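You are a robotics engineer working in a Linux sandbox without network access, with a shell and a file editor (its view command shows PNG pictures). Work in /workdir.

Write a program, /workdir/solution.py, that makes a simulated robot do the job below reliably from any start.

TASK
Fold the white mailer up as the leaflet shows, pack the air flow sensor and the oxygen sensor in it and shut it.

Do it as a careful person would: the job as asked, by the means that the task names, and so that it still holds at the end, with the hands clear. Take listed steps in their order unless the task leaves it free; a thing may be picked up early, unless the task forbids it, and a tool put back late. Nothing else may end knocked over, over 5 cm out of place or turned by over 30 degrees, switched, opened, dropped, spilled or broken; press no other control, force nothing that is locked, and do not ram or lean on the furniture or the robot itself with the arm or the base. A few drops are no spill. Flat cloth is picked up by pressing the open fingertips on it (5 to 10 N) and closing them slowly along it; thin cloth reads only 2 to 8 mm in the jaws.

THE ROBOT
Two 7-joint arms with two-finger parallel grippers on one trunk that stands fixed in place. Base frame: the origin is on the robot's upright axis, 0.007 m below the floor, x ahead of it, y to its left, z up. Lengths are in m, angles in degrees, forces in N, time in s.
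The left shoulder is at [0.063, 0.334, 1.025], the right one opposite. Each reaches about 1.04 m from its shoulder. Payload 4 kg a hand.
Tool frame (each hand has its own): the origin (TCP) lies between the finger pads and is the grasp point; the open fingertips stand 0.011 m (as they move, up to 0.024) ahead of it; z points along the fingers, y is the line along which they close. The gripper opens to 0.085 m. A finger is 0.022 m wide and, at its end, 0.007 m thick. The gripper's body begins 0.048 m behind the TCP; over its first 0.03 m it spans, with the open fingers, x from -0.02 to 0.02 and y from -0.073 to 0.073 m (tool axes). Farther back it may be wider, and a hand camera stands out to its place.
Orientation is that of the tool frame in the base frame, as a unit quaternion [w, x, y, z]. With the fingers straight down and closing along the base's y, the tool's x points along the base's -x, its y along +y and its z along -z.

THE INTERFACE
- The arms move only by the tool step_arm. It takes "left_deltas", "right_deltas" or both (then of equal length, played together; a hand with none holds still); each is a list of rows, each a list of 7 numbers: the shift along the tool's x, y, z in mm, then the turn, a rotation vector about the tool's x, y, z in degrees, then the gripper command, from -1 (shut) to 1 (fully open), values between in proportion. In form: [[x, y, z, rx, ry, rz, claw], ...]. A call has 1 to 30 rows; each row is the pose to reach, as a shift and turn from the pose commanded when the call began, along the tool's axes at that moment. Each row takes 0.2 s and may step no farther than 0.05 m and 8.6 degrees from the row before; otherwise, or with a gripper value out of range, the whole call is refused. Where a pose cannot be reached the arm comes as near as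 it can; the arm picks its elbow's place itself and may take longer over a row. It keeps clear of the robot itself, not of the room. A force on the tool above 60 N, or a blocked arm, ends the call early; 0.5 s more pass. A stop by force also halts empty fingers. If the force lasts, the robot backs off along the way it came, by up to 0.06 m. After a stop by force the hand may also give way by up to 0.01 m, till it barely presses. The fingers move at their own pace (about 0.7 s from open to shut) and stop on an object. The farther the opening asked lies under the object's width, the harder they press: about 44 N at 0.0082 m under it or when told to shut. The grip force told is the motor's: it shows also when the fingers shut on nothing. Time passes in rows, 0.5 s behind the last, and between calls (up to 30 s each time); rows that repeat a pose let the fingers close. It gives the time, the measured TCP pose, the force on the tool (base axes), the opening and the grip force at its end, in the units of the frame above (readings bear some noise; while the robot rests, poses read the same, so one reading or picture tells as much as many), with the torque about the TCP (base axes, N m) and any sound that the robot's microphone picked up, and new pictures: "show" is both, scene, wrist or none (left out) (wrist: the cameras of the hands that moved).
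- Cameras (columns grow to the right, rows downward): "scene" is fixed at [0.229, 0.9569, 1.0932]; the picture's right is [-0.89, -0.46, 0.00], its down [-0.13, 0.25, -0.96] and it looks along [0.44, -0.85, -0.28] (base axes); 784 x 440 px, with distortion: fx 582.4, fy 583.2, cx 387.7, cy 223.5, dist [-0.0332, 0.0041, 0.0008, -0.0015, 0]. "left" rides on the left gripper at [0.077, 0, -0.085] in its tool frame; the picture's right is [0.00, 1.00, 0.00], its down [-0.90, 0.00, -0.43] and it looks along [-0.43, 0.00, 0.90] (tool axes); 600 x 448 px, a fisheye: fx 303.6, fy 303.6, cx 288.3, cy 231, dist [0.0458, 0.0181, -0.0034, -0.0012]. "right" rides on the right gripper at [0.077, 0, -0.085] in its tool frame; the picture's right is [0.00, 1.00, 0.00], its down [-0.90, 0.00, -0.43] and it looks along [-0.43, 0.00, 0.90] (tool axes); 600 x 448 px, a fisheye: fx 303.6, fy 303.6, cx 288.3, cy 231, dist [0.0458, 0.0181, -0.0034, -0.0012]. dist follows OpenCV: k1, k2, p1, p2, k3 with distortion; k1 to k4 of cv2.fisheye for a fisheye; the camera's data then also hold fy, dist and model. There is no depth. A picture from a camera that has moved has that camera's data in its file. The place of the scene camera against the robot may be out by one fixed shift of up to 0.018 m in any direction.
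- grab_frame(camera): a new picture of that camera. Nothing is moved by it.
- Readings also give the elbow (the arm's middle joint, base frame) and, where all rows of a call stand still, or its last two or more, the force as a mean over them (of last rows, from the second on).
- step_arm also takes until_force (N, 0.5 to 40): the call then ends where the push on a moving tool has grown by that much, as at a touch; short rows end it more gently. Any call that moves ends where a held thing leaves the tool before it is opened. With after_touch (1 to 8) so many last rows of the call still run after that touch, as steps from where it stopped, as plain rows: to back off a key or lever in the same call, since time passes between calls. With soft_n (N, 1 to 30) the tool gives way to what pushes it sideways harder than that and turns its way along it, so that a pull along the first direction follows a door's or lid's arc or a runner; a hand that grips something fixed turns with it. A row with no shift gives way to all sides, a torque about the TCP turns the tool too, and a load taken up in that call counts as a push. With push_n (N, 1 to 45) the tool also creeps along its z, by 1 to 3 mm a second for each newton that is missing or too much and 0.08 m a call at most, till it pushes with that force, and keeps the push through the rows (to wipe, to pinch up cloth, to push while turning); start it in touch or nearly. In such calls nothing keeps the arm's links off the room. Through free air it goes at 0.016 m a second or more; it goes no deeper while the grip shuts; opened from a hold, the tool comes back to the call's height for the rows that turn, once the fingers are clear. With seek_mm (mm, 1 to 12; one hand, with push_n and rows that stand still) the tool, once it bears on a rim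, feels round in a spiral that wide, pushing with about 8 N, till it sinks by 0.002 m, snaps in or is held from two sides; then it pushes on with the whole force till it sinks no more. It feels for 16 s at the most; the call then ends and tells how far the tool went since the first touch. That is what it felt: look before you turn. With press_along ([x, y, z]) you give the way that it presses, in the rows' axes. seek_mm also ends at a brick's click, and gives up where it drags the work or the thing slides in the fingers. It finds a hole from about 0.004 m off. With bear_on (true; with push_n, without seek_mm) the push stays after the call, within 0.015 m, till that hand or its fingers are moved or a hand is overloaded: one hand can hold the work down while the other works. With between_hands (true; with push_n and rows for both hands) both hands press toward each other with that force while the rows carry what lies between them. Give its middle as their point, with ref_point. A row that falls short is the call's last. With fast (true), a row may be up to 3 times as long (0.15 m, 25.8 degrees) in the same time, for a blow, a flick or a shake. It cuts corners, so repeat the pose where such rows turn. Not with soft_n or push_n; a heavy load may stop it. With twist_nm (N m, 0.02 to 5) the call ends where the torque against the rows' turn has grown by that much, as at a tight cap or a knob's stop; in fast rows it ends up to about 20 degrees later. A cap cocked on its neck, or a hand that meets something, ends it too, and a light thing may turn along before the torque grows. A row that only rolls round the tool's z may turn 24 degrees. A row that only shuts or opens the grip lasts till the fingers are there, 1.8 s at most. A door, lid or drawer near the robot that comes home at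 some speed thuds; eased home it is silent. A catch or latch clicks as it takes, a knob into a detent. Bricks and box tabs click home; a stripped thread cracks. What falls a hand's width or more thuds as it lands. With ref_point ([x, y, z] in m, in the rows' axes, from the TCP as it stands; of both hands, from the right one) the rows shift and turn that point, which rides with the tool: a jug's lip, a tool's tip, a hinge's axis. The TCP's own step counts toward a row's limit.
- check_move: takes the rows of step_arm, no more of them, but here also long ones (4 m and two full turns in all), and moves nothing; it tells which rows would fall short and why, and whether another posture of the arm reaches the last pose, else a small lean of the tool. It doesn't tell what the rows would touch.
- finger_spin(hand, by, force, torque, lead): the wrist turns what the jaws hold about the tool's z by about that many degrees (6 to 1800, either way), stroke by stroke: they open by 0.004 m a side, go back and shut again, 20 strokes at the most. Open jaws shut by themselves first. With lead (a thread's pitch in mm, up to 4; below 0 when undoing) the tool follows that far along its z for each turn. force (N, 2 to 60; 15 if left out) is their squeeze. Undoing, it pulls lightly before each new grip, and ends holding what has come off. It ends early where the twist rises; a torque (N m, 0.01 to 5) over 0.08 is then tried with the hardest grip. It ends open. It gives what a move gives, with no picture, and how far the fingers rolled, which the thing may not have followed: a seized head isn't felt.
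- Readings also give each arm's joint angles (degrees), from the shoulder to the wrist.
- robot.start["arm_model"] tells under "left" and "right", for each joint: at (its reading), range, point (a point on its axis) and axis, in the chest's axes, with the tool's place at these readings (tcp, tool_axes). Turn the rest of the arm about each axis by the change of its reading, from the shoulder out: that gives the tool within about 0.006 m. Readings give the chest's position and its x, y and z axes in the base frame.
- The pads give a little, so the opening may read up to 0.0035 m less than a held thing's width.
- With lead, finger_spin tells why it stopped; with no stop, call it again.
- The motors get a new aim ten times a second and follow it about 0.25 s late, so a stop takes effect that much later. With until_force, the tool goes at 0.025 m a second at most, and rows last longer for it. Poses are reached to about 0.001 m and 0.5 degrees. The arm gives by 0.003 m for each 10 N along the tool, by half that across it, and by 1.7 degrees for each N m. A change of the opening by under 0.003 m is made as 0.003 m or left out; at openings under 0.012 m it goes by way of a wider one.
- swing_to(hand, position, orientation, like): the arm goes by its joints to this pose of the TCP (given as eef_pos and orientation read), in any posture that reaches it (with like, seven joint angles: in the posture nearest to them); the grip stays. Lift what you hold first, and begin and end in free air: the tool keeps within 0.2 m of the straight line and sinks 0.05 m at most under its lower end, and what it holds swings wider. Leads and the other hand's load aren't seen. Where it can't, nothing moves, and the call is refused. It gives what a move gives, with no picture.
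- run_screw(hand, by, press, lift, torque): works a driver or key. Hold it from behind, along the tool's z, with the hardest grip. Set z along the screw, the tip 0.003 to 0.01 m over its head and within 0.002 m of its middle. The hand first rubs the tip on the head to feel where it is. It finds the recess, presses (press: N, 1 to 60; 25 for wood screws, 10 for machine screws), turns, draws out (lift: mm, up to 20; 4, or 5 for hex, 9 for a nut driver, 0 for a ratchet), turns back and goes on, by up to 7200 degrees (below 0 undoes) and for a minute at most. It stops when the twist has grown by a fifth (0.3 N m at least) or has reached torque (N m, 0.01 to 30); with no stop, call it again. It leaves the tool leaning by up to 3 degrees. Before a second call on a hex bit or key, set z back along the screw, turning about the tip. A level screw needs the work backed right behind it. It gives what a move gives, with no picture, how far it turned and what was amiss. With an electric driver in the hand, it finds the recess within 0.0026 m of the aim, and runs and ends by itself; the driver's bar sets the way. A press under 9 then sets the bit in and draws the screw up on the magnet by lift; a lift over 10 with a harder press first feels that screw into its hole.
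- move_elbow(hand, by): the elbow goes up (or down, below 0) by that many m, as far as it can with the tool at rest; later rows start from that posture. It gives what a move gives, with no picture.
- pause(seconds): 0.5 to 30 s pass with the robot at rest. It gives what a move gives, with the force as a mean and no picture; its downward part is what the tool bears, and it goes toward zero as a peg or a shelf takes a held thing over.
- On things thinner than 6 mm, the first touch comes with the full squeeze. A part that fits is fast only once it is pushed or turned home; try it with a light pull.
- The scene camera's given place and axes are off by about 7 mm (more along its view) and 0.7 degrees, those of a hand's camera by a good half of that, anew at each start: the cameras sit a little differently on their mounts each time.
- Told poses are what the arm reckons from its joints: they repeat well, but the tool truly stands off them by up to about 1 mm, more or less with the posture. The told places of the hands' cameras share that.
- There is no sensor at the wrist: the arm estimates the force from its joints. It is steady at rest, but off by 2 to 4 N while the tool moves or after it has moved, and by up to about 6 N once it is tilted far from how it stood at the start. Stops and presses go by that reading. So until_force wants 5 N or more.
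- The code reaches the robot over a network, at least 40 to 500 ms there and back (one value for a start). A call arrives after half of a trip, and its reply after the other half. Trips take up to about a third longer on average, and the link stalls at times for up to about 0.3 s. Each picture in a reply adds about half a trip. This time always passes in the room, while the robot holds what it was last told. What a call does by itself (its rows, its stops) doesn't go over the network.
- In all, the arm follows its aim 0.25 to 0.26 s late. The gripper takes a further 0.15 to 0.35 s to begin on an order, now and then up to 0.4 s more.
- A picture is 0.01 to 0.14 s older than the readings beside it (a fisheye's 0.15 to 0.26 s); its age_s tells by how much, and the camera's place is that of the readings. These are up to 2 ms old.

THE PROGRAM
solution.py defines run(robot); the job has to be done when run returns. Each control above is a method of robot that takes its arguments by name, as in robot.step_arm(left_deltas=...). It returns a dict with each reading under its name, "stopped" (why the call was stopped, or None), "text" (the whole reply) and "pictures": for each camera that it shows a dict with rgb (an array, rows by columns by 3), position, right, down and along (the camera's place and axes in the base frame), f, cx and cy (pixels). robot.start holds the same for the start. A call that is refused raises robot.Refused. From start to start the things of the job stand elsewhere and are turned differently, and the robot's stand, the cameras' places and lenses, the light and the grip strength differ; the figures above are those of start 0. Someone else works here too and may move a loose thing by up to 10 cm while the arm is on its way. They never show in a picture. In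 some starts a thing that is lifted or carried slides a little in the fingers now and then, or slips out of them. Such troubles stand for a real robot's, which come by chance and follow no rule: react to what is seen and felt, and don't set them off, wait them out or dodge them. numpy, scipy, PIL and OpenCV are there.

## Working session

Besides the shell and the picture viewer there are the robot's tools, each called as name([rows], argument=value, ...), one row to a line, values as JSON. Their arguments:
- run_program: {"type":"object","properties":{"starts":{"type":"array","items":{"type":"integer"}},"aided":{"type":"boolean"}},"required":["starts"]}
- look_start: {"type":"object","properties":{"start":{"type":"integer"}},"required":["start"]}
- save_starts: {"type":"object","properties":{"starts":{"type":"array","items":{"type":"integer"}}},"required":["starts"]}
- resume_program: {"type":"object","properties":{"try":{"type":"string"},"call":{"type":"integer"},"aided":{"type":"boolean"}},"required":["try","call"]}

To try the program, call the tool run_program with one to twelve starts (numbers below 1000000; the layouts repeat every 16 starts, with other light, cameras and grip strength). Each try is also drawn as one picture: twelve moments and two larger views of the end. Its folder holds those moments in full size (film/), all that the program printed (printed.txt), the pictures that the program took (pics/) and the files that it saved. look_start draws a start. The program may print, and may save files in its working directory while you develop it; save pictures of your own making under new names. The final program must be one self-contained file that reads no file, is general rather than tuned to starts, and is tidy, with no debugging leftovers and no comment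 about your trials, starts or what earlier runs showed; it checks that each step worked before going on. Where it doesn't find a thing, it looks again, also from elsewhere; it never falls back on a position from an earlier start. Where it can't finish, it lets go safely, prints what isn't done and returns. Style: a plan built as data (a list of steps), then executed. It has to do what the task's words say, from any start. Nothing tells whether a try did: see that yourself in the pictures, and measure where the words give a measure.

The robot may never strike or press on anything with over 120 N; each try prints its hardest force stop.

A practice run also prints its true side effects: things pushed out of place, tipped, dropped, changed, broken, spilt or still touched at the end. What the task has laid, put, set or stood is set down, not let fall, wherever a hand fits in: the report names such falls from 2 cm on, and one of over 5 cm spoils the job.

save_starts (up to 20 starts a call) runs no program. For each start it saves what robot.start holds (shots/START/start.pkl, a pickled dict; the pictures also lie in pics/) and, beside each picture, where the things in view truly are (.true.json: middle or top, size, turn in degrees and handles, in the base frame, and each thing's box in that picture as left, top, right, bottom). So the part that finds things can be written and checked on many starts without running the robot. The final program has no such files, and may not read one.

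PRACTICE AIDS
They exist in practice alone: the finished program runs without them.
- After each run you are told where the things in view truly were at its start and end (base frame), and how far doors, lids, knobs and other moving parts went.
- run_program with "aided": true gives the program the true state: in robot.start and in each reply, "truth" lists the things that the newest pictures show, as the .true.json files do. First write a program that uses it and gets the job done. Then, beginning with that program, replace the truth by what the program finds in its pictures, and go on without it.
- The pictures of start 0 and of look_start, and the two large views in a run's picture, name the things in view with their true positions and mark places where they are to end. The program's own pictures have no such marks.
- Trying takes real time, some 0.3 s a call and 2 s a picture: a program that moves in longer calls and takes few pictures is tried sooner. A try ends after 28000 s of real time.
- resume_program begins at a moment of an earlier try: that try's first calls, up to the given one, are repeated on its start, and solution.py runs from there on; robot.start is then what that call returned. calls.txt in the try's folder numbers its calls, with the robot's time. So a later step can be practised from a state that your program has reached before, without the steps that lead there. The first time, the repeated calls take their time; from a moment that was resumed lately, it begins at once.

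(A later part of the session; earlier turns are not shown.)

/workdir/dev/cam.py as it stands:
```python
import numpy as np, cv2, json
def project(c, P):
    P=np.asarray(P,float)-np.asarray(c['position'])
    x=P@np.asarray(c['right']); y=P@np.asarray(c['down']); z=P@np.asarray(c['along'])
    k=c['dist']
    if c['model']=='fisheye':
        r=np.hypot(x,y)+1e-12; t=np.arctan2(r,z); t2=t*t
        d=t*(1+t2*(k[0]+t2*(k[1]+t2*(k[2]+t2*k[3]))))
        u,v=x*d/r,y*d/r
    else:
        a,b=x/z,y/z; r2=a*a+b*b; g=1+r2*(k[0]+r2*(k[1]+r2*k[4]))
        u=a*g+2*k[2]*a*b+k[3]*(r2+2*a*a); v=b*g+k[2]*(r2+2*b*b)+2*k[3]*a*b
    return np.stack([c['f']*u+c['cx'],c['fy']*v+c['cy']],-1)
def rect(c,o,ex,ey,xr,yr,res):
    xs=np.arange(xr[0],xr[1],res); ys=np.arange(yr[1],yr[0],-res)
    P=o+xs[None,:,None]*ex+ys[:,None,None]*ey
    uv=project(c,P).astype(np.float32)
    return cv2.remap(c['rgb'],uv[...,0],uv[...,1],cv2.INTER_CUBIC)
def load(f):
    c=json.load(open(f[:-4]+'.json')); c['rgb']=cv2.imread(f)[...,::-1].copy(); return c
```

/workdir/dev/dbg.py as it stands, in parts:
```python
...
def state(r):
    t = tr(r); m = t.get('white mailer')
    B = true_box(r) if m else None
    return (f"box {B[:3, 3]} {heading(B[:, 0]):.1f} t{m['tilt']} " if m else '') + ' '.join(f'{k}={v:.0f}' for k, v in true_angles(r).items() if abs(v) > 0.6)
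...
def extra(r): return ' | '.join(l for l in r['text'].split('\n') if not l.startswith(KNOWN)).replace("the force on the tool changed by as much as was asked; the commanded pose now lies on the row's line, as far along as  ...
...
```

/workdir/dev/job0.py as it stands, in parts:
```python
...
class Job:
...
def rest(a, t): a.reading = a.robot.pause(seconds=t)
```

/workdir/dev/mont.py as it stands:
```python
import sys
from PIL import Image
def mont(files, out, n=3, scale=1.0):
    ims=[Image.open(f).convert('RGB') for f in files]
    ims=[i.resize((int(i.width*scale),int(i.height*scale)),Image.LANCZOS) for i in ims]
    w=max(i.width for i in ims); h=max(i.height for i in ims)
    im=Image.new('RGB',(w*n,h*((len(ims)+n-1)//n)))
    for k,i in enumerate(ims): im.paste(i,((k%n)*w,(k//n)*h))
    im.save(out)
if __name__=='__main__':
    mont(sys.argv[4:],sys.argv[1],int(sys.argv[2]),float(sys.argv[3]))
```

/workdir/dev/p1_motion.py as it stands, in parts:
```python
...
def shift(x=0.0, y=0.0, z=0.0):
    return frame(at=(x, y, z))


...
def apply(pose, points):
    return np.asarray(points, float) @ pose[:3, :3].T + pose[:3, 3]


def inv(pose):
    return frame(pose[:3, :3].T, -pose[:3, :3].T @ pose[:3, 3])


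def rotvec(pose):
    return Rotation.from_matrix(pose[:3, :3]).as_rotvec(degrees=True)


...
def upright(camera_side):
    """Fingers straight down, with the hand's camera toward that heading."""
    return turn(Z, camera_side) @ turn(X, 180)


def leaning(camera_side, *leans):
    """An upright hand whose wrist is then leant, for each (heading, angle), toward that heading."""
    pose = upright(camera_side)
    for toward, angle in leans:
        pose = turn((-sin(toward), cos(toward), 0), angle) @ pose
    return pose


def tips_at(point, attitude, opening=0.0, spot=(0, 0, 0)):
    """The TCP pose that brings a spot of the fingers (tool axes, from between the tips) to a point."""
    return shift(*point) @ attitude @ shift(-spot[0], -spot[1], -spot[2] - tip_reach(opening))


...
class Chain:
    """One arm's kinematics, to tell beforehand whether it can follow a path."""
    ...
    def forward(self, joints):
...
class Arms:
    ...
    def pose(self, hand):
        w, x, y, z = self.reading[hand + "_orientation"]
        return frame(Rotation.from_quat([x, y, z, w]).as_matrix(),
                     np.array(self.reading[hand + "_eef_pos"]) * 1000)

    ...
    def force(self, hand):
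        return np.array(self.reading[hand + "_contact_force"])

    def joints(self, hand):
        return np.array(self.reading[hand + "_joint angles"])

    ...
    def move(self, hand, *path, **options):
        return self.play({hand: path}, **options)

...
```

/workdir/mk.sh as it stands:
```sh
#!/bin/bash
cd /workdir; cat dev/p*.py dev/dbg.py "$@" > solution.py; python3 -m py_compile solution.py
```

run_program(starts=[9,25,2,6], aided=true)

```text
start 9: the program ran to its end; ended at 60 s after 29 calls; force stops 0; side effects: return box is still touched; picture: runs/012_start9/film.png
truly, at the start (base frame, m): white mailer middle [0.604, -0.086, 0.744], turned -96.0 degrees; air flow sensor middle [0.765, -0.347, 0.752], turned -22.0 degrees; white mailer inside top [0.608, -0.087, 0.746], turned -96.0 degrees; oxygen sensor middle [0.649, 0.308, 0.754], turned 1.0 degrees; white mailer right inner wall middle [0.585, -0.262, 0.744], turned to -0.0 degrees (shut 90.0, open 0.0); white mailer right wall top middle [0.589, -0.23, 0.744], turned to -0.0 degrees (shut 90.0, open 0.0); white mailer right outer wall middle [0.592, -0.198, 0.744], turned to -0.0 degrees (shut 90.0, open 0.0); white mailer right front ear middle [0.515, -0.18, 0.744], turned to -0.0 degrees (shut 90.0, open 0.0); white mailer right back ear middle [0.672, -0.196, 0.744], turned to 0.0 degrees (shut 90.0, open 0.0); white mailer front wall middle [0.524, -0.078, 0.744], turned to 0.0 degrees (shut 90.0, open 0.0); white mailer right lid wing middle [0.753, -0.195, 0.744], turned to 0.0 degrees (shut 90.0, open 0.0); white mailer back wall middle [0.684, -0.095, 0.744], turned to -0.0 degrees (shut 90.0, open 0.0); white mailer lid middle [0.763, -0.103, 0.744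], turned to -0.0 degrees (shut 90.0, open 0.0); white mailer left inner wall middle [0.622, 0.089, 0.744], turned to -0.0 degrees (shut 90.0, open 0.0); white mailer left front ear middle [0.536, 0.024, 0.744], turned to -0.0 degrees (shut 90.0, open 0.0); white mailer left wall top middle [0.619, 0.058, 0.744], turned to -0.0 degrees (shut 90.0, open 0.0)
truly, at the end (base frame, m): white mailer middle [0.589, -0.038, 0.744], turned -96.0 degrees; air flow sensor middle [0.765, -0.347, 0.752], turned -22.0 degrees; white mailer inside top [0.593, -0.038, 0.746], turned -96.0 degrees; oxygen sensor middle [0.649, 0.308, 0.754], turned 1.0 degrees; white mailer back wall middle [0.67, -0.046, 0.744], turned to 0.0 degrees (shut 90.0, open 0.0); white mailer right inner wall middle [0.573, -0.211, 0.763], turned to 1.1 degrees (shut 90.0, open 0.0); white mailer left outer wall middle [0.6, 0.074, 0.745], turned to 0.0 degrees (shut 90.0, open 0.0); white mailer front wall middle [0.51, -0.03, 0.745], turned to 0.0 degrees (shut 90.0, open 0.0); white mailer left back ear middle [0.678, 0.057, 0.745], turned to 0.0 degrees (shut 90.0, open 0.0); white mailer right wall top middle [0.576, -0.181, 0.754], turned to 8.8 degrees (shut 90.0, open 0.0); white mailer left front ear middle [0.521, 0.072, 0.745], turned to 0.0 degrees (shut 90.0, open 0.0); white mailer left wall top middle [0.604, 0.106, 0.745], turned to 0.0 degrees (shut 90.0, open 0.0); white mailer right outer wall middle [0.579, -0.149, 0.749], turned to 8.0 degrees (shut 90.0, open 0.0); white mailer right back ear middle [0.658, -0.147, 0.745], turned to 0.0 degrees (shut 90.0, open 0.0); white mailer left inner wall middle [0.607, 0.138, 0.745], turned to -0.0 degrees (shut 90.0, open 0.0); white mailer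 right front ear middle [0.501, -0.132, 0.745], turned to 0.0 degrees (shut 90.0, open 0.0)
truly, parts that move: white mailer right inner wall turns from 90 (shut) to 0 (open) degrees: -0 at the start, -0 to 14.2 on the way, 1.1 at the end; white mailer right wall top turns from 90 (shut) to 0 (open) degrees: -0 at the start, -0 to 24 on the way, 8.8 at the end; white mailer right outer wall turns from 90 (shut) to 0 (open) degrees: -0 at the start, -0 to 26.5 on the way, 8 at the end; white mailer right front ear turns from 90 (shut) to 0 (open) degrees: -0 at the start, -0 to -0 on the way, 0 at the end; white mailer right back ear turns from 90 (shut) to 0 (open) degrees: 0 at the start, 0 to 0 on the way, 0 at the end; white mailer front wall turns from 90 (shut) to 0 (open) degrees: 0 at the start, 0 to 1.1 on the way, 0 at the end; white mailer right lid wing turns from 90 (shut) to 0 (open) degrees: 0 at the start, 0 to 0 on the way, 0 at the end; white mailer back wall turns from 90 (shut) to 0 (open) degrees: -0 at the start, -0 to -0 on the way, 0 at the end
caged: t=9.1 L[-1.9 -0.7  0.8] R[ 0.3  0.3 -0.7] box [584.  -35.4 745. ] -95.4 t0  
touch left err [ 0.3  0.  -0.7] dz -0.01
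touch right err [-0.4 -0.3  0.8] dz -0.20
scoop0: t=24.7 L[-9.7  5.5 36.5] R[-4.9 -1.4  0.9] box [587.5 -37.8 744.5] -95.3 t0  
scoop1: t=25.9 L[-9.5  4.7 35.7] R[-0.5 -0.3 -0.5] box [588.7 -38.2 744.3] -95.1 t0 F=1 
scoop2: t=26.9 L[-9.6  4.7 37.1] R[-1.   0.7  0.5] box [588.7 -38.2 744.4] -95.1 t0  
scoop3: t=28.5 L[-9.   3.9 36.5] R[-1.   0.3 -0.5] box [588.7 -38.2 744.3] -95.1 t0  
fold: t=31.9 L[-9.6  4.5 37. ] R[-1.   0.4  0. ] box [588.8 -38.2 744.4] -95.1 t0  
held: t=40.5 L[-9.   4.2 36.7] R[0.1 0.5 1.1] box [588.9 -38.3 744.4] -95.1 t0  
free: t=43.0 L[-8.8  3.9 36.7] R[-0.1  1.8 -0.5] box [588.9 -38.3 744.3] -95.2 t0  
touch right err [-0.3 -0.4 -1. ] dz 0.10
side0: t=50.1 L[-8.3  3.7 36.3] R[-2.3 -6.4  3. ] box [589.1 -38.3 744.3] -95.1 t0  
side1: t=51.5 L[-8.4  3.8 36.7] R[ 0.2 -3.4 -0.3] box [589.2 -38.2 744.5] -95.2 t0 Ro=1 Rt=2 Ri=2 
side2: t=52.5 L[-8.5  3.8 36.5] R[-0.8 -4.4 -0.3] box [589.2 -38.2 744.5] -95.2 t0 Ro=1 Rt=2 Ri=2 
side3: t=54.3 L[-8.2  4.7 36.4] R[-2.5 -6.3 -0.2] box [589.3 -37.7 744.5] -95.6 t0 Ro=2 Rt=6 Ri=6 
up0: t=55.4 L[-7.9  4.4 36.4] R[-0.5 -6.2  0.8] box [589.4 -37.7 744.5] -95.5 t0 Ro=4 Rt=14 Ri=13 
up1: t=56.4 L[-7.7  3.9 36.2] R[-1.6 -4.1 -0.8] box [589.4 -37.8 744.5] -95.6 t0 Ro=13 Rt=15 Ri=14 
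up2: t=57.4 L[-7.5  4.  36.2] R[-1.1 -1.5 -1.6] box [589.4 -37.7 744.5] -95.6 t0 Ro=26 Rt=24 Ri=13 
up3: t=58.6 L[-7.8  4.4 36.6] R[-1.8 -3.2  0.7] box [589.4 -37.8 744.4] -95.5 t0 Ro=8 Rt=21 Ri=10 
free: t=59.7 L[-7.9  4.3 36.6] R[-1.4  0.1 -1.2] box [589.5 -37.7 744.5] -95.6 t0 Ro=8 Rt=9 Ri=1

start 25: the program ran to its end; ended at 73 s after 30 calls; force stops 0; side effects: return box is still touched; picture: runs/012_start25/film.png
truly, at the start (base frame, m): white mailer middle [0.604, -0.086, 0.744], turned -96.0 degrees; air flow sensor middle [0.765, -0.347, 0.752], turned -22.0 degrees; white mailer inside top [0.608, -0.087, 0.746], turned -96.0 degrees; oxygen sensor middle [0.649, 0.308, 0.754], turned 1.0 degrees; white mailer left front ear middle [0.536, 0.024, 0.744], turned to -0.0 degrees (shut 90.0, open 0.0); white mailer left inner wall middle [0.622, 0.089, 0.744], turned to -0.0 degrees (shut 90.0, open 0.0); white mailer left wall top middle [0.619, 0.058, 0.744], turned to -0.0 degrees (shut 90.0, open 0.0); white mailer left outer wall middle [0.616, 0.026, 0.744], turned to -0.0 degrees (shut 90.0, open 0.0); white mailer front wall middle [0.524, -0.078, 0.744], turned to 0.0 degrees (shut 90.0, open 0.0); white mailer left back ear middle [0.693, 0.007, 0.744], turned to 0.0 degrees (shut 90.0, open 0.0)
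truly, at the end (base frame, m): white mailer middle [0.609, -0.089, 0.744], turned -95.0 degrees; air flow sensor middle [0.765, -0.347, 0.752], turned -22.0 degrees; white mailer inside top [0.613, -0.089, 0.746], turned -95.0 degrees; oxygen sensor middle [0.649, 0.308, 0.754], turned 1.0 degrees; white mailer left outer wall middle [0.618, 0.024, 0.745], turned to 0.0 degrees (shut 90.0, open 0.0); white mailer back wall middle [0.689, -0.095, 0.745], turned to 0.0 degrees (shut 90.0, open 0.0); white mailer right inner wall middle [0.594, -0.262, 0.764], turned to 1.0 degrees (shut 90.0, open 0.0); white mailer front wall middle [0.529, -0.082, 0.745], turned to 0.0 degrees (shut 90.0, open 0.0); white mailer left back ear middle [0.696, 0.007, 0.745], turned to 0.0 degrees (shut 90.0, open 0.0); white mailer right wall top middle [0.596, -0.232, 0.754], turned to 9.6 degrees (shut 90.0, open 0.0); white mailer left front ear middle [0.538, 0.02, 0.745], turned to -0.0 degrees (shut 90.0, open 0.0); white mailer left wall top middle [0.621, 0.056, 0.745], turned to -0.0 degrees (shut 90.0, open 0.0); white mailer right outer wall middle [0.599, -0.2, 0.749], turned to 8.3 degrees (shut 90.0, open 0.0); white mailer left inner wall middle [0.623, 0.087, 0.745], turned to 0.0 degrees (shut 90.0, open 0.0); white mailer right front ear middle [0.521, -0.184, 0.745], turned to 0.0 degrees (shut 90.0, open 0.0); white mailer right back ear middle [0.679, -0.197, 0.745], turned to 0.0 degrees (shut 90.0, open 0.0)
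truly, parts that move: white mailer left front ear turns from 90 (shut) to 0 (open) degrees: -0 at the start, -0 to -0 on the way, -0 at the end; white mailer left inner wall turns from 90 (shut) to 0 (open) degrees: -0 at the start, -0 to -0 on the way, 0 at the end; white mailer left wall top turns from 90 (shut) to 0 (open) degrees: -0 at the start, -0 to -0 on the way, -0 at the end; white mailer left outer wall turns from 90 (shut) to 0 (open) degrees: -0 at the start, -0 to -0 on the way, 0 at the end; white mailer front wall turns from 90 (shut) to 0 (open) degrees: 0 at the start, 0 to 10.4 on the way, 0 at the end; white mailer left back ear turns from 90 (shut) to 0 (open) degrees: 0 at the start, 0 to 0 on the way, 0 at the end; white mailer left lid wing turns from 90 (shut) to 0 (open) degrees: 0 at the start, 0 to 0 on the way, -0 at the end; white mailer back wall turns from 90 (shut) to 0 (open) degrees: -0 at the start, -0 to -0 on the way, 0 at the end
caged: t=16.6 L[-0.6 -0.2 -1.1] R[ 0.   1.8 -0.3] box [603.9 -86.2 744.8] -96.1 t0  
touch left err [ 5.3 -2.3  0.5] dz -0.31
touch right err [ 0.8 -0.2  0.8] dz -0.10
scoop0: t=34.4 L[-16.8  11.6  35.5] R[-7.5  0.9  3.2] box [604.4 -86.3 744.5] -96.0 t0  
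STOP the right hand fell short
scoop1: t=36.1 L[-15.9   9.8  35. ] R[-4.1  2.5 -0.1] box [605.3 -87.1 744.4] -95.5 t0 F=3 right hand out of reach, approached as far as the arm can: row 3 (row 3: joint 7 at its end (1 is at the shoulder); short by 0.003 m and 9.0 degrees)
STOP the right hand fell short
scoop2: t=37.1 L[-15.7   9.6  34.8] R[-3.4  3.   0.2] box [605.4 -87.1 744.5] -95.5 t0 F=3 right hand out of reach, approached as far as the arm can: row 1 (row 1: joint 7 at its end (1 is at the shoulder); short by 0.001 m and 5.0 degrees)
scoop3: t=39.0 L[-13.    7.7  33.6] R[-6.5  0.8 -1.3] box [606.9 -87.9 744.6] -94.8 t0 F=10 
fold: t=42.6 L[-12.5   6.3  33.5] R[-1.2  2.1  1.9] box [608.  -88.2 744.6] -94.3 t0  
held: t=51.4 L[-11.8   5.9  33.2] R[-1.2  2.1  2. ] box [608.2 -88.2 744.6] -94.4 t0  
free: t=54.0 L[-10.9   5.9  33. ] R[0.5 2.8 0.9] box [608.3 -88.5 744.6] -94.5 t0  
touch right err [ 1.3 -0.   0.6] dz -0.20
side0: t=61.9 L[-10.5   5.8  32.5] R[ 1.3 -4.8  0.6] box [608.5 -88.6 744.6] -94.6 t0  
side1: t=63.5 L[-10.6   6.3  33.4] R[ 1.3 -1.7 -0.7] box [608.5 -88.6 744.6] -94.6 t0 Ro=1 Rt=2 Ri=2 
side2: t=64.7 L[-10.3   6.2  32.3] R[-0.7 -4.   0.5] box [608.5 -88.7 744.6] -94.7 t0 Ro=1 Rt=2 Ri=2 
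side3: t=66.3 L[-11.    6.7  33.8] R[-0.1 -6.3  0.4] box [608.5 -88.5 744.5] -94.8 t0 Rt=8 Ri=8 
up0: t=67.5 L[-10.3   5.9  32.4] R[ 0.6 -6.1  1.3] box [608.5 -88.5 744.5] -94.8 t0 Ro=4 Rt=15 Ri=14 
up1: t=68.8 L[-10.2   6.1  32.7] R[ 0.4 -4.7  0.4] box [608.5 -88.5 744.5] -94.8 t0 Ro=11 Rt=20 Ri=14 
up2: t=70.0 L[-10.1   5.7  32.4] R[-0.4 -3.  -0.2] box [608.6 -88.6 744.6] -94.8 t0 Ro=26 Rt=25 Ri=13 
up3: t=71.4 L[-10.1   6.2  32.6] R[-0.3 -3.3  2.8] box [608.6 -88.7 744.5] -94.8 t0 Ro=8 Rt=23 Ri=10 
free: t=72.6 L[-10.2   6.2  33. ] R[1.4 0.3 0.4] box [608.7 -88.7 744.6] -94.8 t0 Ro=8 Rt=10 Ri=1

start 2: the program crashed; ended at 15 s after 4 calls; force stops 0; side effects: none; picture: runs/012_start2/film.png
truly, at the start (base frame, m): white mailer middle [0.618, -0.078, 0.744], turned -102.0 degrees; air flow sensor middle [0.535, -0.387, 0.752], turned 153.0 degrees; white mailer inside top [0.622, -0.079, 0.746], turned -102.0 degrees; oxygen sensor middle [0.491, 0.224, 0.754], turned -114.0 degrees; white mailer left front ear middle [0.561, 0.038, 0.744], turned to -0.0 degrees (shut 90.0, open 0.0); white mailer left inner wall middle [0.654, 0.094, 0.744], turned to -0.0 degrees (shut 90.0, open 0.0); white mailer left wall top middle [0.647, 0.064, 0.744], turned to -0.0 degrees (shut 90.0, open 0.0); white mailer left outer wall middle [0.641, 0.032, 0.744], turned to -0.0 degrees (shut 90.0, open 0.0); white mailer front wall middle [0.539, -0.062, 0.744], turned to 0.0 degrees (shut 90.0, open 0.0); white mailer left back ear middle [0.716, 0.006, 0.744], turned to 0.0 degrees (shut 90.0, open 0.0); white mailer right inner wall middle [0.582, -0.251, 0.744], turned to -0.0 degrees (shut 90.0, open 0.0); white mailer right front ear middle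 [0.519, -0.162, 0.744], turned to -0.0 degrees (shut 90.0, open 0.0); white mailer right wall top middle [0.588, -0.22, 0.744], turned to -0.0 degrees (shut 90.0, open 0.0); white mailer right outer wall middle [0.595, -0.188, 0.744], turned to -0.0 degrees (shut 90.0, open 0.0); white mailer back wall middle [0.697, -0.095, 0.744], turned to -0.0 degrees (shut 90.0, open 0.0); white mailer left lid wing middle [0.793, -0.02, 0.744], turned to 0.0 degrees (shut 90.0, open 0.0)
truly, at the end (base frame, m): white mailer middle [0.614, -0.069, 0.744], turned -101.0 degrees; air flow sensor middle [0.535, -0.387, 0.752], turned 153.0 degrees; white mailer inside top [0.618, -0.07, 0.746], turned -101.0 degrees; oxygen sensor middle [0.491, 0.224, 0.754], turned -114.0 degrees; white mailer left outer wall middle [0.636, 0.041, 0.744], turned to 0.0 degrees (shut 90.0, open 0.0); white mailer back wall middle [0.693, -0.085, 0.744], turned to -0.0 degrees (shut 90.0, open 0.0); white mailer front wall middle [0.535, -0.054, 0.744], turned to 0.0 degrees (shut 90.0, open 0.0); white mailer left back ear middle [0.711, 0.016, 0.744], turned to 0.0 degrees (shut 90.0, open 0.0); white mailer left front ear middle [0.556, 0.047, 0.744], turned to 0.0 degrees (shut 90.0, open 0.0); white mailer left wall top middle [0.642, 0.073, 0.744], turned to -0.0 degrees (shut 90.0, open 0.0); white mailer left inner wall middle [0.648, 0.104, 0.744], turned to 0.0 degrees (shut 90.0, open 0.0); white mailer right outer wall middle [0.592, -0.179, 0.744], turned to 0.0 degrees (shut 90.0, open 0.0); white mailer right back ear middle [0.672, -0.185, 0.744], turned to 0.0 degrees (shut 90.0, open 0.0); white mailer lid middle [0.77, -0.1, 0.744], turned to 0.0 degrees (shut 90.0, open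 0.0); white mailer right front ear middle [0.517, -0.154, 0.744], turned to 0.0 degrees (shut 90.0, open 0.0); white mailer right inner wall middle [0.58, -0.242, 0.744], turned to -0.0 degrees (shut 90.0, open 0.0)
truly, parts that move: white mailer left front ear turns from 90 (shut) to 0 (open) degrees: -0 at the start, -0 to -0 on the way, 0 at the end; white mailer left inner wall turns from 90 (shut) to 0 (open) degrees: -0 at the start, -0 to -0 on the way, 0 at the end; white mailer left wall top turns from 90 (shut) to 0 (open) degrees: -0 at the start, -0 to -0 on the way, -0 at the end; white mailer left outer wall turns from 90 (shut) to 0 (open) degrees: -0 at the start, -0 to -0 on the way, 0 at the end; white mailer front wall turns from 90 (shut) to 0 (open) degrees: 0 at the start, 0 to 0 on the way, 0 at the end; white mailer left back ear turns from 90 (shut) to 0 (open) degrees: 0 at the start, 0 to 0 on the way, 0 at the end; white mailer right inner wall turns from 90 (shut) to 0 (open) degrees: -0 at the start, -0 to -0 on the way, -0 at the end; white mailer right front ear turns from 90 (shut) to 0 (open) degrees: -0 at the start, -0 to -0 on the way, 0 at the end
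caged: t=9.9 L[0.9 0.3 0.5] R[-0.3 -2.5 -0.4] box [613.8 -69.  744. ] -101.1 t0  
Traceback (most recent call last):
  File "solution.py", line 471, in run
    j.box[2, 3] += j.hold('left', tips_at((28, 15, CARD), leaning(90, (90, 10)), 85, (-11,0,0)) if 0 else finger((28, 20, CARD), turn(X, -10), (0, PAD, 0), 90, 85), 85)
                   ~~~~~~^^^^^^^^^^^^^^^^^^^^^^^^^^^^^^^^^^^^^^^^^^^^^^^^^^^^^^^^^^^^^^^^^^^^^^^^^^^^^^^^^^^^^^^^^^^^^^^^^^^^^^^^^^^^^^^^^^^^^^^^^^^^^^^^^^^^^^^^^^^^^^^
  File "solution.py", line 452, in hold
    s.go(hand, (shift(z=up) @ pose, opening))
    ~~~~^^^^^^^^^^^^^^^^^^^^^^^^^^^^^^^^^^^^^
  File "solution.py", line 437, in go
    def go(s, hand, *path): s.arms.travel({hand: [s.W(hand, p) for p in path]})
                            ~~~~~~~~~~~~~^^^^^^^^^^^^^^^^^^^^^^^^^^^^^^^^^^^^^^
  File "solution.py", line 245, in travel
    raise Trouble(f"a hand was held up on its way ({stopped})")
<run_path>.Trouble: a hand was held up on its way (the left hand fell short)

start 6: the program ran to its end; ended at 64 s after 30 calls; force stops 0; side effects: return box is still touched; picture: runs/012_start6/film.png
truly, at the start (base frame, m): white mailer middle [0.588, -0.051, 0.747], turned -108.0 degrees; air flow sensor middle [0.634, -0.397, 0.754], turned -173.0 degrees; white mailer inside top [0.592, -0.052, 0.748], turned -108.0 degrees; oxygen sensor middle [0.715, 0.13, 0.756], turned -38.0 degrees; white mailer left front ear middle [0.544, 0.071, 0.747], turned to -0.0 degrees (shut 90.0, open 0.0); white mailer left wall top middle [0.632, 0.087, 0.747], turned to -0.0 degrees (shut 90.0, open 0.0); white mailer left inner wall middle [0.642, 0.117, 0.747], turned to -0.0 degrees (shut 90.0, open 0.0); white mailer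 left outer wall middle [0.622, 0.056, 0.747], turned to -0.0 degrees (shut 90.0, open 0.0); white mailer front wall middle [0.512, -0.026, 0.747], turned to 0.0 degrees (shut 90.0, open 0.0); white mailer right inner wall middle [0.534, -0.219, 0.747], turned to -0.0 degrees (shut 90.0, open 0.0); white mailer right wall top middle [0.544, -0.189, 0.747], turned to -0.0 degrees (shut 90.0, open 0.0); white mailer left back ear middle [0.694, 0.022, 0.747], turned to 0.0 degrees (shut 90.0, open 0.0); white mailer right outer wall middle [0.554, -0.158, 0.747], turned to -0.0 degrees (shut 90.0, open 0.0); white mailer right back ear middle [0.632, -0.173, 0.747], turned to 0.0 degrees (shut 90.0, open 0.0); white mailer right front ear middle [0.481, -0.124, 0.747], turned to -0.0 degrees (shut 90.0, open 0.0); white mailer back wall middle [0.665, -0.076, 0.747], turned to -0.0 degrees (shut 90.0, open 0.0)
truly, at the end (base frame, m): white mailer middle [0.589, -0.052, 0.747], turned -108.0 degrees; air flow sensor middle [0.634, -0.397, 0.754], turned -173.0 degrees; white mailer inside top [0.593, -0.053, 0.748], turned -108.0 degrees; oxygen sensor middle [0.715, 0.13, 0.756], turned -38.0 degrees; white mailer back wall middle [0.666, -0.077, 0.747], turned to 0.0 degrees (shut 90.0, open 0.0); white mailer left outer wall middle [0.624, 0.055, 0.747], turned to 0.0 degrees (shut 90.0, open 0.0); white mailer right inner wall middle [0.535, -0.22, 0.747], turned to -0.0 degrees (shut 90.0, open 0.0); white mailer front wall middle [0.513, -0.027, 0.747], turned to 0.0 degrees (shut 90.0, open 0.0); white mailer left back ear middle [0.696, 0.021, 0.747], turned to 0.0 degrees (shut 90.0, open 0.0); white mailer right wall top middle [0.545, -0.19, 0.747], turned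 to -0.0 degrees (shut 90.0, open 0.0); white mailer left wall top middle [0.634, 0.086, 0.747], turned to -0.0 degrees (shut 90.0, open 0.0); white mailer left front ear middle [0.546, 0.07, 0.747], turned to 0.0 degrees (shut 90.0, open 0.0); white mailer right outer wall middle [0.555, -0.159, 0.747], turned to 0.0 degrees (shut 90.0, open 0.0); white mailer right back ear middle [0.633, -0.174, 0.747], turned to 0.0 degrees (shut 90.0, open 0.0); white mailer lid middle [0.741, -0.101, 0.747], turned to -0.0 degrees (shut 90.0, open 0.0); white mailer left inner wall middle [0.644, 0.116, 0.747], turned to -0.0 degrees (shut 90.0, open 0.0)
truly, parts that move: white mailer left front ear turns from 90 (shut) to 0 (open) degrees: -0 at the start, -0 to -0 on the way, 0 at the end; white mailer left wall top turns from 90 (shut) to 0 (open) degrees: -0 at the start, -0 to -0 on the way, -0 at the end; white mailer left inner wall turns from 90 (shut) to 0 (open) degrees: -0 at the start, -0 to -0 on the way, -0 at the end; white mailer left outer wall turns from 90 (shut) to 0 (open) degrees: -0 at the start, -0 to -0 on the way, 0 at the end; white mailer front wall turns from 90 (shut) to 0 (open) degrees: 0 at the start, 0 to 0 on the way, 0 at the end; white mailer right inner wall turns from 90 (shut) to 0 (open) degrees: -0 at the start, -0 to -0 on the way, -0 at the end; white mailer right wall top turns from 90 (shut) to 0 (open) degrees: -0 at the start, -0.1 to -0 on the way, -0 at the end; white mailer left back ear turns from 90 (shut) to 0 (open) degrees: 0 at the start, 0 to 0 on the way, 0 at the end
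caged: t=15.1 L[ 1.7 -0.3 -0.5] R[-0.9 -1.7  1.1] box [587.9 -51.  747. ] -107.8 t0  
touch left err [0.1 0.6 1.4] dz -1.31
touch right err [-0.7 -0.   0.6] dz 0.10
scoop0: t=28.9 L[-13.2   7.7  36.2] R[-4.5  1.1  3.2] box [588.  -51.1 747. ] -107.8 t0  
scoop1: t=30.1 L[-12.5   7.4  36. ] R[-2.2 -2.5 -0.6] box [588.4 -51.5 747. ] -107.6 t0  
scoop2: t=31.1 L[-12.1   7.   35.8] R[-0.9 -2.   1.7] box [588.4 -51.5 747. ] -107.6 t0  
scoop3: t=32.5 L[-11.9   6.6  35.6] R[ 0.2 -2.4  0.7] box [588.5 -51.5 747. ] -107.6 t0  
fold: t=35.1 L[-12.1   7.1  36. ] R[ 1.  -2.4 -1.8] box [588.7 -51.5 747. ] -107.6 t0  
held: t=43.7 L[-11.4   6.5  35.5] R[ 1.1 -2.3 -1.8] box [589.  -51.5 747. ] -107.7 t0  
free: t=46.0 L[-11.1   6.2  35.4] R[ 0.3 -0.2 -0.2] box [588.9 -51.6 747. ] -107.7 t0  
touch right err [-0.5 -0.2 -2. ] dz -0.10
side0: t=52.8 L[-10.5   6.   34.8] R[-1.7 -5.7  1.7] box [589.  -51.7 747. ] -107.7 t0  
side1: t=54.9 L[-10.5   5.9  35. ] R[ 1.  -1.8  1.3] box [589.  -51.7 747. ] -107.7 t0  
side2: t=55.8 L[-10.4   6.   34.6] R[ 0.6 -2.4  0.6] box [589.1 -51.7 747. ] -107.7 t0  
side3: t=57.4 L[-10.5   6.   34.9] R[-0.4 -1.9 -1.9] box [589.2 -51.7 747. ] -107.8 t0  
up0: t=58.4 L[-10.2   5.9  34.8] R[-0.9 -2.4 -4.3] box [589.3 -51.8 747. ] -107.8 t0  
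up1: t=60.1 L[-10.    5.7  34.9] R[-1.8 -0.8 -3.4] box [589.3 -51.8 747. ] -107.8 t0  
up2: t=61.0 L[-10.    5.5  34.8] R[-0.9 -1.8 -3.5] box [589.4 -51.8 747. ] -107.9 t0  
up3: t=63.0 L[-9.9  5.6 34.9] R[-2.1 -1.7 -1.2] box [589.4 -51.9 747. ] -107.9 t0  
free: t=63.9 L[-9.9  5.6 35.1] R[-1.4 -2.2 -1. ] box [589.4 -51.9 747. ] -107.9 t0
```

```bash
cd /workdir && cat >> dev/dbg.py <<'E'
import builtins
_logf = [None]
def log(*x):
    if _logf[0] is None: _logf[0] = open('log.txt', 'w')
    builtins.print(*x, file=_logf[0], flush=True)
def say(tag, a):
    r = a.reading
    log(f"{tag}: t={r['time_s']} L{a.force('left')} R{a.force('right')} {state(r)} {extra(r)}")
E
cat > dev/e2.py <<'E'
def run(robot):
    j = Job(robot); a = j.arms; data = []
    def rec(tag, h):
        e = a.pose(h) @ inv(a.aim[h])
        data.append(dict(tag=tag, h=h, aim=a.aim[h].copy(), pose=a.pose(h), q=a.joints(h), f=a.force(h), m=np.array(a.reading[h + '_ft_torque'])))
        log(tag, a.reading['time_s'], 'err', (a.pose(h) - a.aim[h])[:3, 3], np.round(rotvec(e), 2).tolist(), 'F', a.force(h), a.reading[h + '_ft_torque'], 'pos', a.pose(h)[:3, 3], extra(a.reading))
    h = 'left'; z = j.box[2, 3] - 1.5
    a.move('right', shift(450, -400, 1000) @ upright(180))
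    for k, (P, att) in enumerate([((560, 170), upright(185)), ((560, 170), leaning(185, (90, 40)))]):
        T = tips_at((*P, z), att)
        a.move(h, (shift(z=60) @ T, 0)); rec('arrive', h)
        rest(a, 0.5); rec('pause', h); rest(a, 2); rec('pause', h)
        a.move(h, a.aim[h]); rec('again', h)
        for d in ((0, 0, 15), (0, 0, 17), (2, 0, 17), (2, 2, 17), (0, 0, 15)):
            a.move(h, shift(*d) @ T); rec(f'move{d}', h)
        rest(a, 1); rec('pause', h)
        for d in ((0, 0, 0), (0, 0, -5), (0, 0, -10), (0, 0, -20), (0,0,-20), (5, 0, -20), (-5, 0, -20), (0, 0, -20), (0, 5, -20), (0, -5, -20), (0, 0, -20), (0,0,-10)):
            a.move(h, shift(*d) @ T) if 0 else None
            st = inv(a.aim[h]) @ shift(*d) @ T
            a.reading = robot.step_arm(left_deltas=[[*map(float, st[:3, 3]), 0, 0, 0, -1]] * 2); a.aim[h] = shift(*d) @ T
            rec(f'press{d}', h)
        a.reading = robot.step_arm(left_deltas=[[0, 0, 0, 0, 0, 0, -1]] * 20); rec('still rows', h)
        rest(a, 4); rec('pause', h)
        a.move(h, shift(z=60) @ T); rec('up', h); rest(a, 1); rec('pause', h)
    pickle.dump(data, open('data.pkl', 'wb'))
E
./mk.sh dev/job0.py dev/e2.py
```

```text
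(no output)
```

run_program(starts=[9], aided=true)

```text
start 9: the program ran to its end; ended at 74 s after 53 calls; force stops 0; side effects: none; picture: runs/013_start9/film.png
truly, at the start (base frame, m): white mailer middle [0.604, -0.086, 0.744], turned -96.0 degrees; air flow sensor middle [0.765, -0.347, 0.752], turned -22.0 degrees; white mailer inside top [0.608, -0.087, 0.746], turned -96.0 degrees; oxygen sensor middle [0.649, 0.308, 0.754], turned 1.0 degrees; white mailer right inner wall middle [0.585, -0.262, 0.744], turned to -0.0 degrees (shut 90.0, open 0.0); white mailer right wall top middle [0.589, -0.23, 0.744], turned to -0.0 degrees (shut 90.0, open 0.0); white mailer right outer wall middle [0.592, -0.198, 0.744], turned to -0.0 degrees (shut 90.0, open 0.0); white mailer right front ear middle [0.515, -0.18, 0.744], turned to -0.0 degrees (shut 90.0, open 0.0); white mailer right back ear middle [0.672, -0.196, 0.744], turned to 0.0 degrees (shut 90.0, open 0.0); white mailer front wall middle [0.524, -0.078, 0.744], turned to 0.0 degrees (shut 90.0, open 0.0); white mailer right lid wing middle [0.753, -0.195, 0.744], turned to 0.0 degrees (shut 90.0, open 0.0); white mailer back wall middle [0.684, -0.095, 0.744], turned to -0.0 degrees (shut 90.0, open 0.0); white mailer lid middle [0.763, -0.103, 0.744], turned to -0.0 degrees (shut 90.0, open 0.0); white mailer left inner wall middle [0.622, 0.089, 0.744], turned to -0.0 degrees (shut 90.0, open 0.0); white mailer left front ear middle [0.536, 0.024, 0.744], turned to -0.0 degrees (shut 90.0, open 0.0); white mailer left wall top middle [0.619, 0.058, 0.744], turned to -0.0 degrees (shut 90.0, open 0.0)
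truly, at the end (base frame, m): white mailer middle [0.604, -0.086, 0.744], turned -96.0 degrees; air flow sensor middle [0.765, -0.347, 0.752], turned -22.0 degrees; white mailer inside top [0.608, -0.087, 0.746], turned -96.0 degrees; oxygen sensor middle [0.649, 0.308, 0.754], turned 1.0 degrees; white mailer left inner wall middle [0.622, 0.089, 0.744], turned to -0.0 degrees (shut 90.0, open 0.0); white mailer left wall top middle [0.619, 0.058, 0.744], turned to -0.0 degrees (shut 90.0, open 0.0); white mailer left front ear middle [0.536, 0.024, 0.744], turned to -0.0 degrees (shut 90.0, open 0.0); white mailer left outer wall middle [0.616, 0.026, 0.744], turned to -0.0 degrees (shut 90.0, open 0.0); white mailer left back ear middle [0.693, 0.007, 0.744], turned to 0.0 degrees (shut 90.0, open 0.0); white mailer front wall middle [0.524, -0.078, 0.744], turned to 0.0 degrees (shut 90.0, open 0.0); white mailer left lid wing middle [0.773, -0.01, 0.744], turned to 0.0 degrees (shut 90.0, open 0.0); white mailer back wall middle [0.684, -0.095, 0.744], turned to -0.0 degrees (shut 90.0, open 0.0); white mailer right inner wall middle [0.585, -0.262, 0.744], turned to -0.0 degrees (shut 90.0, open 0.0); white mailer right wall top middle [0.589, -0.23, 0.744], turned to -0.0 degrees (shut 90.0, open 0.0); white mailer right front ear middle [0.515, -0.18, 0.744], turned to -0.0 degrees (shut 90.0, open 0.0); white mailer right outer wall middle [0.592, -0.198, 0.744], turned to -0.0 degrees (shut 90.0, open 0.0)
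truly, parts that move: white mailer right inner wall turns from 90 (shut) to 0 (open) degrees: -0 at the start, -0 to -0 on the way, -0 at the end; white mailer right wall top turns from 90 (shut) to 0 (open) degrees: -0 at the start, -0 to -0 on the way, -0 at the end; white mailer right outer wall turns from 90 (shut) to 0 (open) degrees: -0 at the start, -0 to -0 on the way, -0 at the end; white mailer right front ear turns from 90 (shut) to 0 (open) degrees: -0 at the start, -0 to -0 on the way, -0 at the end; white mailer right back ear turns from 90 (shut) to 0 (open) degrees: 0 at the start, 0 to 0 on the way, 0 at the end; white mailer front wall turns from 90 (shut) to 0 (open) degrees: 0 at the start, 0 to 0 on the way, 0 at the end; white mailer right lid wing turns from 90 (shut) to 0 (open) degrees: 0 at the start, 0 to 0 on the way, 0 at the end; white mailer back wall turns from 90 (shut) to 0 (open) degrees: -0 at the start, -0 to -0 on the way, -0 at the end
```

```bash
cd /workdir && cat runs/013_start9/log.txt
```

```text
arrive 3.0 err [-0.3  0.3 -0.2] [-0.12, 0.11, -0.19] F [-1.7 -0.2  0.4] [-0.16, -0.21, 0.23] pos [559.7 170.3 827.1] 
pause 4.2 err [-0.3  0.8 -0. ] [-0.23, -0.01, -0.19] F [-1.7 -0.1  1. ] [-0.16, -0.28, -0.04] pos [559.7 170.8 827.3] 
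pause 6.8 err [-0.4  0.8 -0.1] [-0.23, -0.01, -0.19] F [-1.8 -0.2  0.9] [-0.16, -0.28, -0.05] pos [559.6 170.8 827.2] 
again 7.6 err [-0.4  0.8 -0.1] [-0.23, -0.01, -0.19] F [-1.6 -0.1  0.9] [-0.17, -0.24, -0.05] pos [559.6 170.8 827.2] 
move(0, 0, 15) 8.4 err [0.1 0.5 0.1] [0.11, 0.12, -0.19] F [-0.9  0.   1.3] [-0.06, -0.23, 0.06] pos [560.1 170.5 782.4] 
move(0, 0, 17) 9.2 err [-0.3  0.3 -0.2] [0.11, 0.0, -0.07] F [-1.1 -0.1  1. ] [-0.07, -0.2, 0.18] pos [559.7 170.3 784.1] 
move(2, 0, 17) 10.1 err [-0.1  0.9 -0.3] [0.11, 0.12, -0.07] F [-1.7 -0.5  0.8] [-0.02, -0.29, 0.21] pos [561.9 170.9 784. ] 
move(2, 2, 17) 10.9 err [-0.1  0.2 -0.6] [0.11, 0.0, -0.07] F [-0.6 -0.5  0.4] [-0.09, -0.07, 0.26] pos [561.9 172.2 783.7] 
move(0, 0, 15) 11.7 err [-0.3  0.2 -0.3] [0.11, 0.0, -0.19] F [1.1 0.1 0.5] [-0.07, 0.27, 0.16] pos [559.7 170.2 782. ] 
pause 13.3 err [-0.3  0.3 -0.4] [0.11, 0.0, -0.07] F [1.  0.2 0.5] [-0.08, 0.26, 0.15] pos [559.7 170.3 781.9] 
press(0, 0, 0) 14.4 err [0.  0.3 0.1] [0.11, 0.0, -0.19] F [-1.3 -1.5  3.1] [0.03, -0.2, 0.22] pos [560.  170.3 767.4] 
press(0, 0, -5) 15.4 err [0.  0.5 5. ] [0.11, 0.0, -0.19] F [-4.  -0.1 11.3] [0.06, -0.12, 0.22] pos [560.  170.5 767.3] 
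press(0, 0, -10) 16.4 err [ 0.   0.5 10. ] [0.12, -0.11, -0.19] F [-7.1  1.3 20.6] [0.07, -0.06, 0.23] pos [560.  170.5 767.3] 
press(0, 0, -20) 17.4 err [ 0.   0.5 20. ] [0.23, -0.1, -0.19] F [-12.4   3.5  38.7] [0.14, 0.15, 0.24] pos [560.  170.5 767.3] 
press(0, 0, -20) 18.5 err [ 0.   0.5 20. ] [0.23, -0.1, -0.19] F [-12.5   3.6  38.8] [0.12, 0.14, 0.23] pos [560.  170.5 767.3] 
press(5, 0, -20) 19.5 err [-4.9  0.4 20. ] [0.34, 0.13, -0.19] F [-21.2   4.1  41.9] [0.16, 0.05, 0.3] pos [560.1 170.4 767.3] 
press(-5, 0, -20) 20.5 err [ 4.9  0.5 20. ] [0.13, -0.45, -0.19] F [-4.3  3.4 35.6] [0.05, 0.13, 0.18] pos [559.9 170.5 767.3] 
press(0, 0, -20) 21.6 err [ 0.   0.5 20. ] [0.23, -0.1, -0.19] F [-12.4   3.3  38.4] [0.14, 0.15, 0.24] pos [560.  170.5 767.3] 
press(0, 5, -20) 22.6 err [ 0.  -4.3 20. ] [-0.34, -0.13, -0.19] F [-11.5  -2.5  37.3] [0.03, 0.16, 0.36] pos [560.  170.7 767.3] 
press(0, -5, -20) 23.6 err [ 0.   5.3 20. ] [0.58, -0.09, -0.07] F [-11.8   8.5  39.6] [0.23, 0.12, 0.09] pos [560.  170.3 767.3] 
press(0, 0, -20) 24.6 err [ 0.   0.5 20. ] [0.23, -0.1, -0.07] F [-11.9   4.3  38.7] [0.1, 0.1, 0.24] pos [560.  170.5 767.3] 
press(0, 0, -10) 25.7 err [ 0.   0.5 10. ] [0.23, -0.1, -0.07] F [-7.   1.9 22.3] [0.06, -0.08, 0.24] pos [560.  170.5 767.3] 
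still rows 30.3 err [ 0.   0.5 10. ] [0.12, -0.11, -0.07] F [-7.1  1.9 22.3] [0.06, -0.11, 0.23] pos [560.  170.5 767.3] 
pause 34.9 err [ 0.   0.5 10. ] [0.12, -0.11, -0.07] F [-7.1  1.9 22.4] [0.06, -0.11, 0.24] pos [560.  170.5 767.3] 
up 36.0 err [-1.   0.6  0.2] [0.12, -0.11, -0.07] F [-0.7 -0.6 -0.5] [0.04, -0.09, 0.12] pos [559.  170.6 827.5] 
pause 37.6 err [-0.8  0.6 -0.5] [0.11, 0.0, -0.19] F [-0.9 -1.  -0.3] [0.1, -0.22, 0.13] pos [559.2 170.6 826.8] 
arrive 39.2 err [-0.4 -0.2  0.7] [-0.03, -0.07, -0.22] F [-0.8  0.3 -0.5] [0.07, -0.07, -0.02] pos [559.6 185.8 822.2] 
pause 40.3 err [-0.3  0.2  0.2] [0.08, -0.17, -0.18] F [-0.4  0.8 -0.5] [-0.09, -0.18, -0.13] pos [559.7 186.2 821.7] 
pause 42.9 err [-0.4  0.2  0.2] [0.08, -0.03, -0.11] F [-0.5  0.7 -0.5] [-0.09, -0.18, -0.13] pos [559.6 186.2 821.7] 
again 43.8 err [-0.4  0.2  0.2] [0.08, -0.03, -0.11] F [-0.7  0.9 -0.5] [-0.1, -0.2, -0.11] pos [559.6 186.2 821.7] 
move(0, 0, 15) 44.6 err [-0.2  0.8  0.1] [-0.03, 0.04, -0.26] F [-0.8 -1.  -0.6] [0.13, -0.11, 0.12] pos [559.8 186.8 776.6] 
move(0, 0, 17) 45.4 err [-0.2  0.3 -0.5] [0.09, -0.13, -0.07] F [-0.9 -0.8 -1.8] [-0.1, -0.33, 0.17] pos [559.8 186.3 778. ] 
move(2, 0, 17) 46.2 err [ 0.1  0.4 -0.1] [0.08, -0.03, -0.11] F [-0.7 -1.2 -1.2] [-0.09, -0.01, -0.01] pos [562.1 186.4 778.4] 
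move(2, 2, 17) 47.2 err [-0.6  0.6 -0.4] [0.08, -0.17, -0.18] F [ 0.5 -0.7 -1.1] [-0.04, -0.1, -0.04] pos [561.4 188.6 778.1] 
move(0, 0, 15) 48.1 err [-0.2  0.8  0.1] [0.08, -0.17, -0.18] F [ 0.1  0.6 -1.1] [-0.18, -0.03, 0.06] pos [559.8 186.8 776.6] 
pause 49.7 err [-0.3  0.9  0.2] [0.08, -0.17, -0.18] F [ 0.3  0.5 -0.9] [-0.16, -0.01, 0.05] pos [559.7 186.9 776.7] 
press(0, 0, 0) 50.7 err [-0.5  1.   4.6] [-0.02, -0.33, -0.25] F [-2.3  2.4  8.5] [-0.09, -0.1, 0.08] pos [559.5 187.  766.1] 
press(0, 0, -5) 51.7 err [-0.5  1.1  9.4] [-0.16, -0.44, -0.2] F [-6.3  4.4 18.3] [-0.16, -0.11, 0.09] pos [559.5 187.1 765.9] 
press(0, 0, -10) 52.8 err [-0.6  1.2 14.3] [-0.48, -0.74, -0.33] F [-9.2  5.7 28. ] [-0.22, -0.18, 0.11] pos [559.4 187.2 765.8] 
press(0, 0, -20) 53.8 err [-0.7  1.4 24. ] [-0.98, -1.16, -0.41] F [-13.9   7.9  47.1] [-0.26, -0.22, 0.07] pos [559.3 187.4 765.5] 
press(0, 0, -20) 54.8 err [-0.6  1.4 24. ] [-0.98, -1.16, -0.41] F [-13.9   7.8  47.3] [-0.23, -0.23, 0.07] pos [559.4 187.4 765.5] 
press(5, 0, -20) 55.9 err [-5.4  1.4 24.1] [-0.89, -0.73, -0.57] F [-20.4  10.2  49.3] [-0.35, -0.07, 0.07] pos [559.6 187.4 765.6] 
press(-5, 0, -20) 56.9 err [ 4.1  1.4 23.8] [-0.95, -1.84, -0.29] F [-5.3  5.1 45.5] [-0.25, -0.37, -0.06] pos [559.1 187.4 765.3] 
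press(0, 0, -20) 57.9 err [-0.6  1.4 24. ] [-0.97, -1.27, -0.38] F [-13.7   7.6  48.6] [-0.18, -0.13, 0.1] pos [559.4 187.4 765.5] 
press(0, 5, -20) 59.0 err [-0.6 -3.4 23.9] [-1.44, -1.32, -0.47] F [-11.3   0.3  46.8] [-0.24, -0.25, 0.09] pos [559.4 187.6 765.4] 
press(0, -5, -20) 60.0 err [-0.6  6.2 24. ] [-0.6, -1.28, -0.13] F [-14.4  14.9  49.7] [-0.22, -0.3, -0.14] pos [559.4 187.2 765.5] 
press(0, 0, -20) 61.0 err [-0.6  1.3 23.9] [-1.07, -1.3, -0.12] F [-12.7   5.8  47.3] [-0.32, -0.31, -0.09] pos [559.4 187.3 765.4] 
press(0, 0, -10) 62.0 err [-0.4  1.2 14.2] [-0.62, -0.78, -0.07] F [-7.   3.3 28.5] [-0.13, -0.22, -0.07] pos [559.6 187.2 765.7] 
still rows 66.7 err [-0.4  1.1 14.2] [-0.62, -0.78, -0.07] F [-7.3  3.1 28.5] [-0.1, -0.24, -0.05] pos [559.6 187.1 765.7] 
pause 71.3 err [-0.3  1.1 14.2] [-0.62, -0.78, -0.07] F [-6.8  3.1 28.4] [-0.12, -0.2, -0.09] pos [559.7 187.1 765.7] 
up 72.3 err [-0.2  1.2  0.2] [0.2, -0.05, 0.14] F [-1.8 -0.9 -1.9] [-0.23, -0.33, -0.1] pos [559.8 187.2 821.7] 
pause 73.9 err [-0.1  0.9 -0.2] [0.08, 0.01, -0.0] F [-1.7 -0.5 -2. ] [-0.26, -0.31, -0.1] pos [559.9 186.9 821.3] 
```

```bash
cd /workdir && cat > tmp/a.py <<'E'
exec(open('dev/geo.py').read())
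np.set_printoptions(precision=2)
D=pickle.load(open('runs/013_start9/data.pkl','rb'))
s=pickle.load(open('shots/9/start.pkl','rb'))
ch=Chain(s['arm_model']['left'],shift(z=1025))
A=[];b=[]
for d in D:
    if not d['tag'].startswith('press'): continue
    P,p,a=ch.forward(d['q']); tip=apply(P,(0,0,24.5))
    J=np.vstack([np.cross(a,tip-p).T/1000,a.T])
    tau=J[:3].T@d['f']
    e=np.r_[(apply(d['pose'],(0,0,24.5))-apply(d['aim'],(0,0,24.5)))/1000,np.radians(rotvec(d['pose']@inv(d['aim'])))]
    w=np.array([1,1,1,.3,.3,.3])
    A.append(J*tau*w[:,None]); b.append(e*w)
A=np.vstack(A); b=np.concatenate(b)
c,_=optimize.nnls(A,b); print(1/c, np.std((A@c-b).reshape(-1,6),0)*1000)
G=np.array([[1,1,1,1,0,0,0],[0,0,0,0,1,1,1]]).T
c,_=optimize.nnls(A@G,b); print(1/c, np.std((A@G@c-b).reshape(-1,6),0)*1000)
cr=Chain(s['arm_model']['right'],shift(z=1025))
for q in ([57,47,32,99,-35,44,-103],[-6,49,-32,97,36,44,142],[32,62,9,59,-14,69,-21]):
    P,p,a=cr.forward(np.array(q,float)); J=np.cross(a,apply(P,(0,0,24.5))-p).T/1000
    C=J@np.diag(G@c)@J.T*1000; print(C.round(2).tolist(), np.linalg.inv(C).round(2).tolist())
E
python3 tmp/a.py; cat runs/012_start2/calls.txt | cut -c1-200; python3 dev/mont.py tmp/m.png 3 0.65 runs/012_start9/film/0[3-8]*
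```

```text
[330.65 419.45 938.99    inf 142.09 136.83   0.06] [1.43 3.09 1.89 1.16 2.45 1.79]
[575.59 280.55] [1.46 3.35 1.84 0.32 3.13 0.91]
[[1.13, -0.09, 0.32], [-0.09, 1.02, 0.24], [0.32, 0.24, 0.45]] [[1.21, 0.35, -1.07], [0.35, 1.21, -0.9], [-1.07, -0.9, 3.49]]
[[0.99, 0.01, 0.39], [0.01, 1.17, 0.12], [0.39, 0.12, 0.46]] [[1.52, 0.12, -1.31], [0.12, 0.89, -0.33], [-1.31, -0.33, 3.36]]
[[1.09, -0.23, 0.34], [-0.23, 1.3, 0.26], [0.34, 0.26, 0.7]] [[1.22, 0.36, -0.72], [0.36, 0.93, -0.51], [-0.72, -0.51, 1.96]]
1 3.0 s step_arm
2 6.6 s step_arm
3 9.9 s step_arm
4 14.4 s step_arm/workdir/tmp/a.py:16: RuntimeWarning: divide by zero encountered in divide
  c,_=optimize.nnls(A,b); print(1/c, np.std((A@c-b).reshape(-1,6),0)*1000)
```

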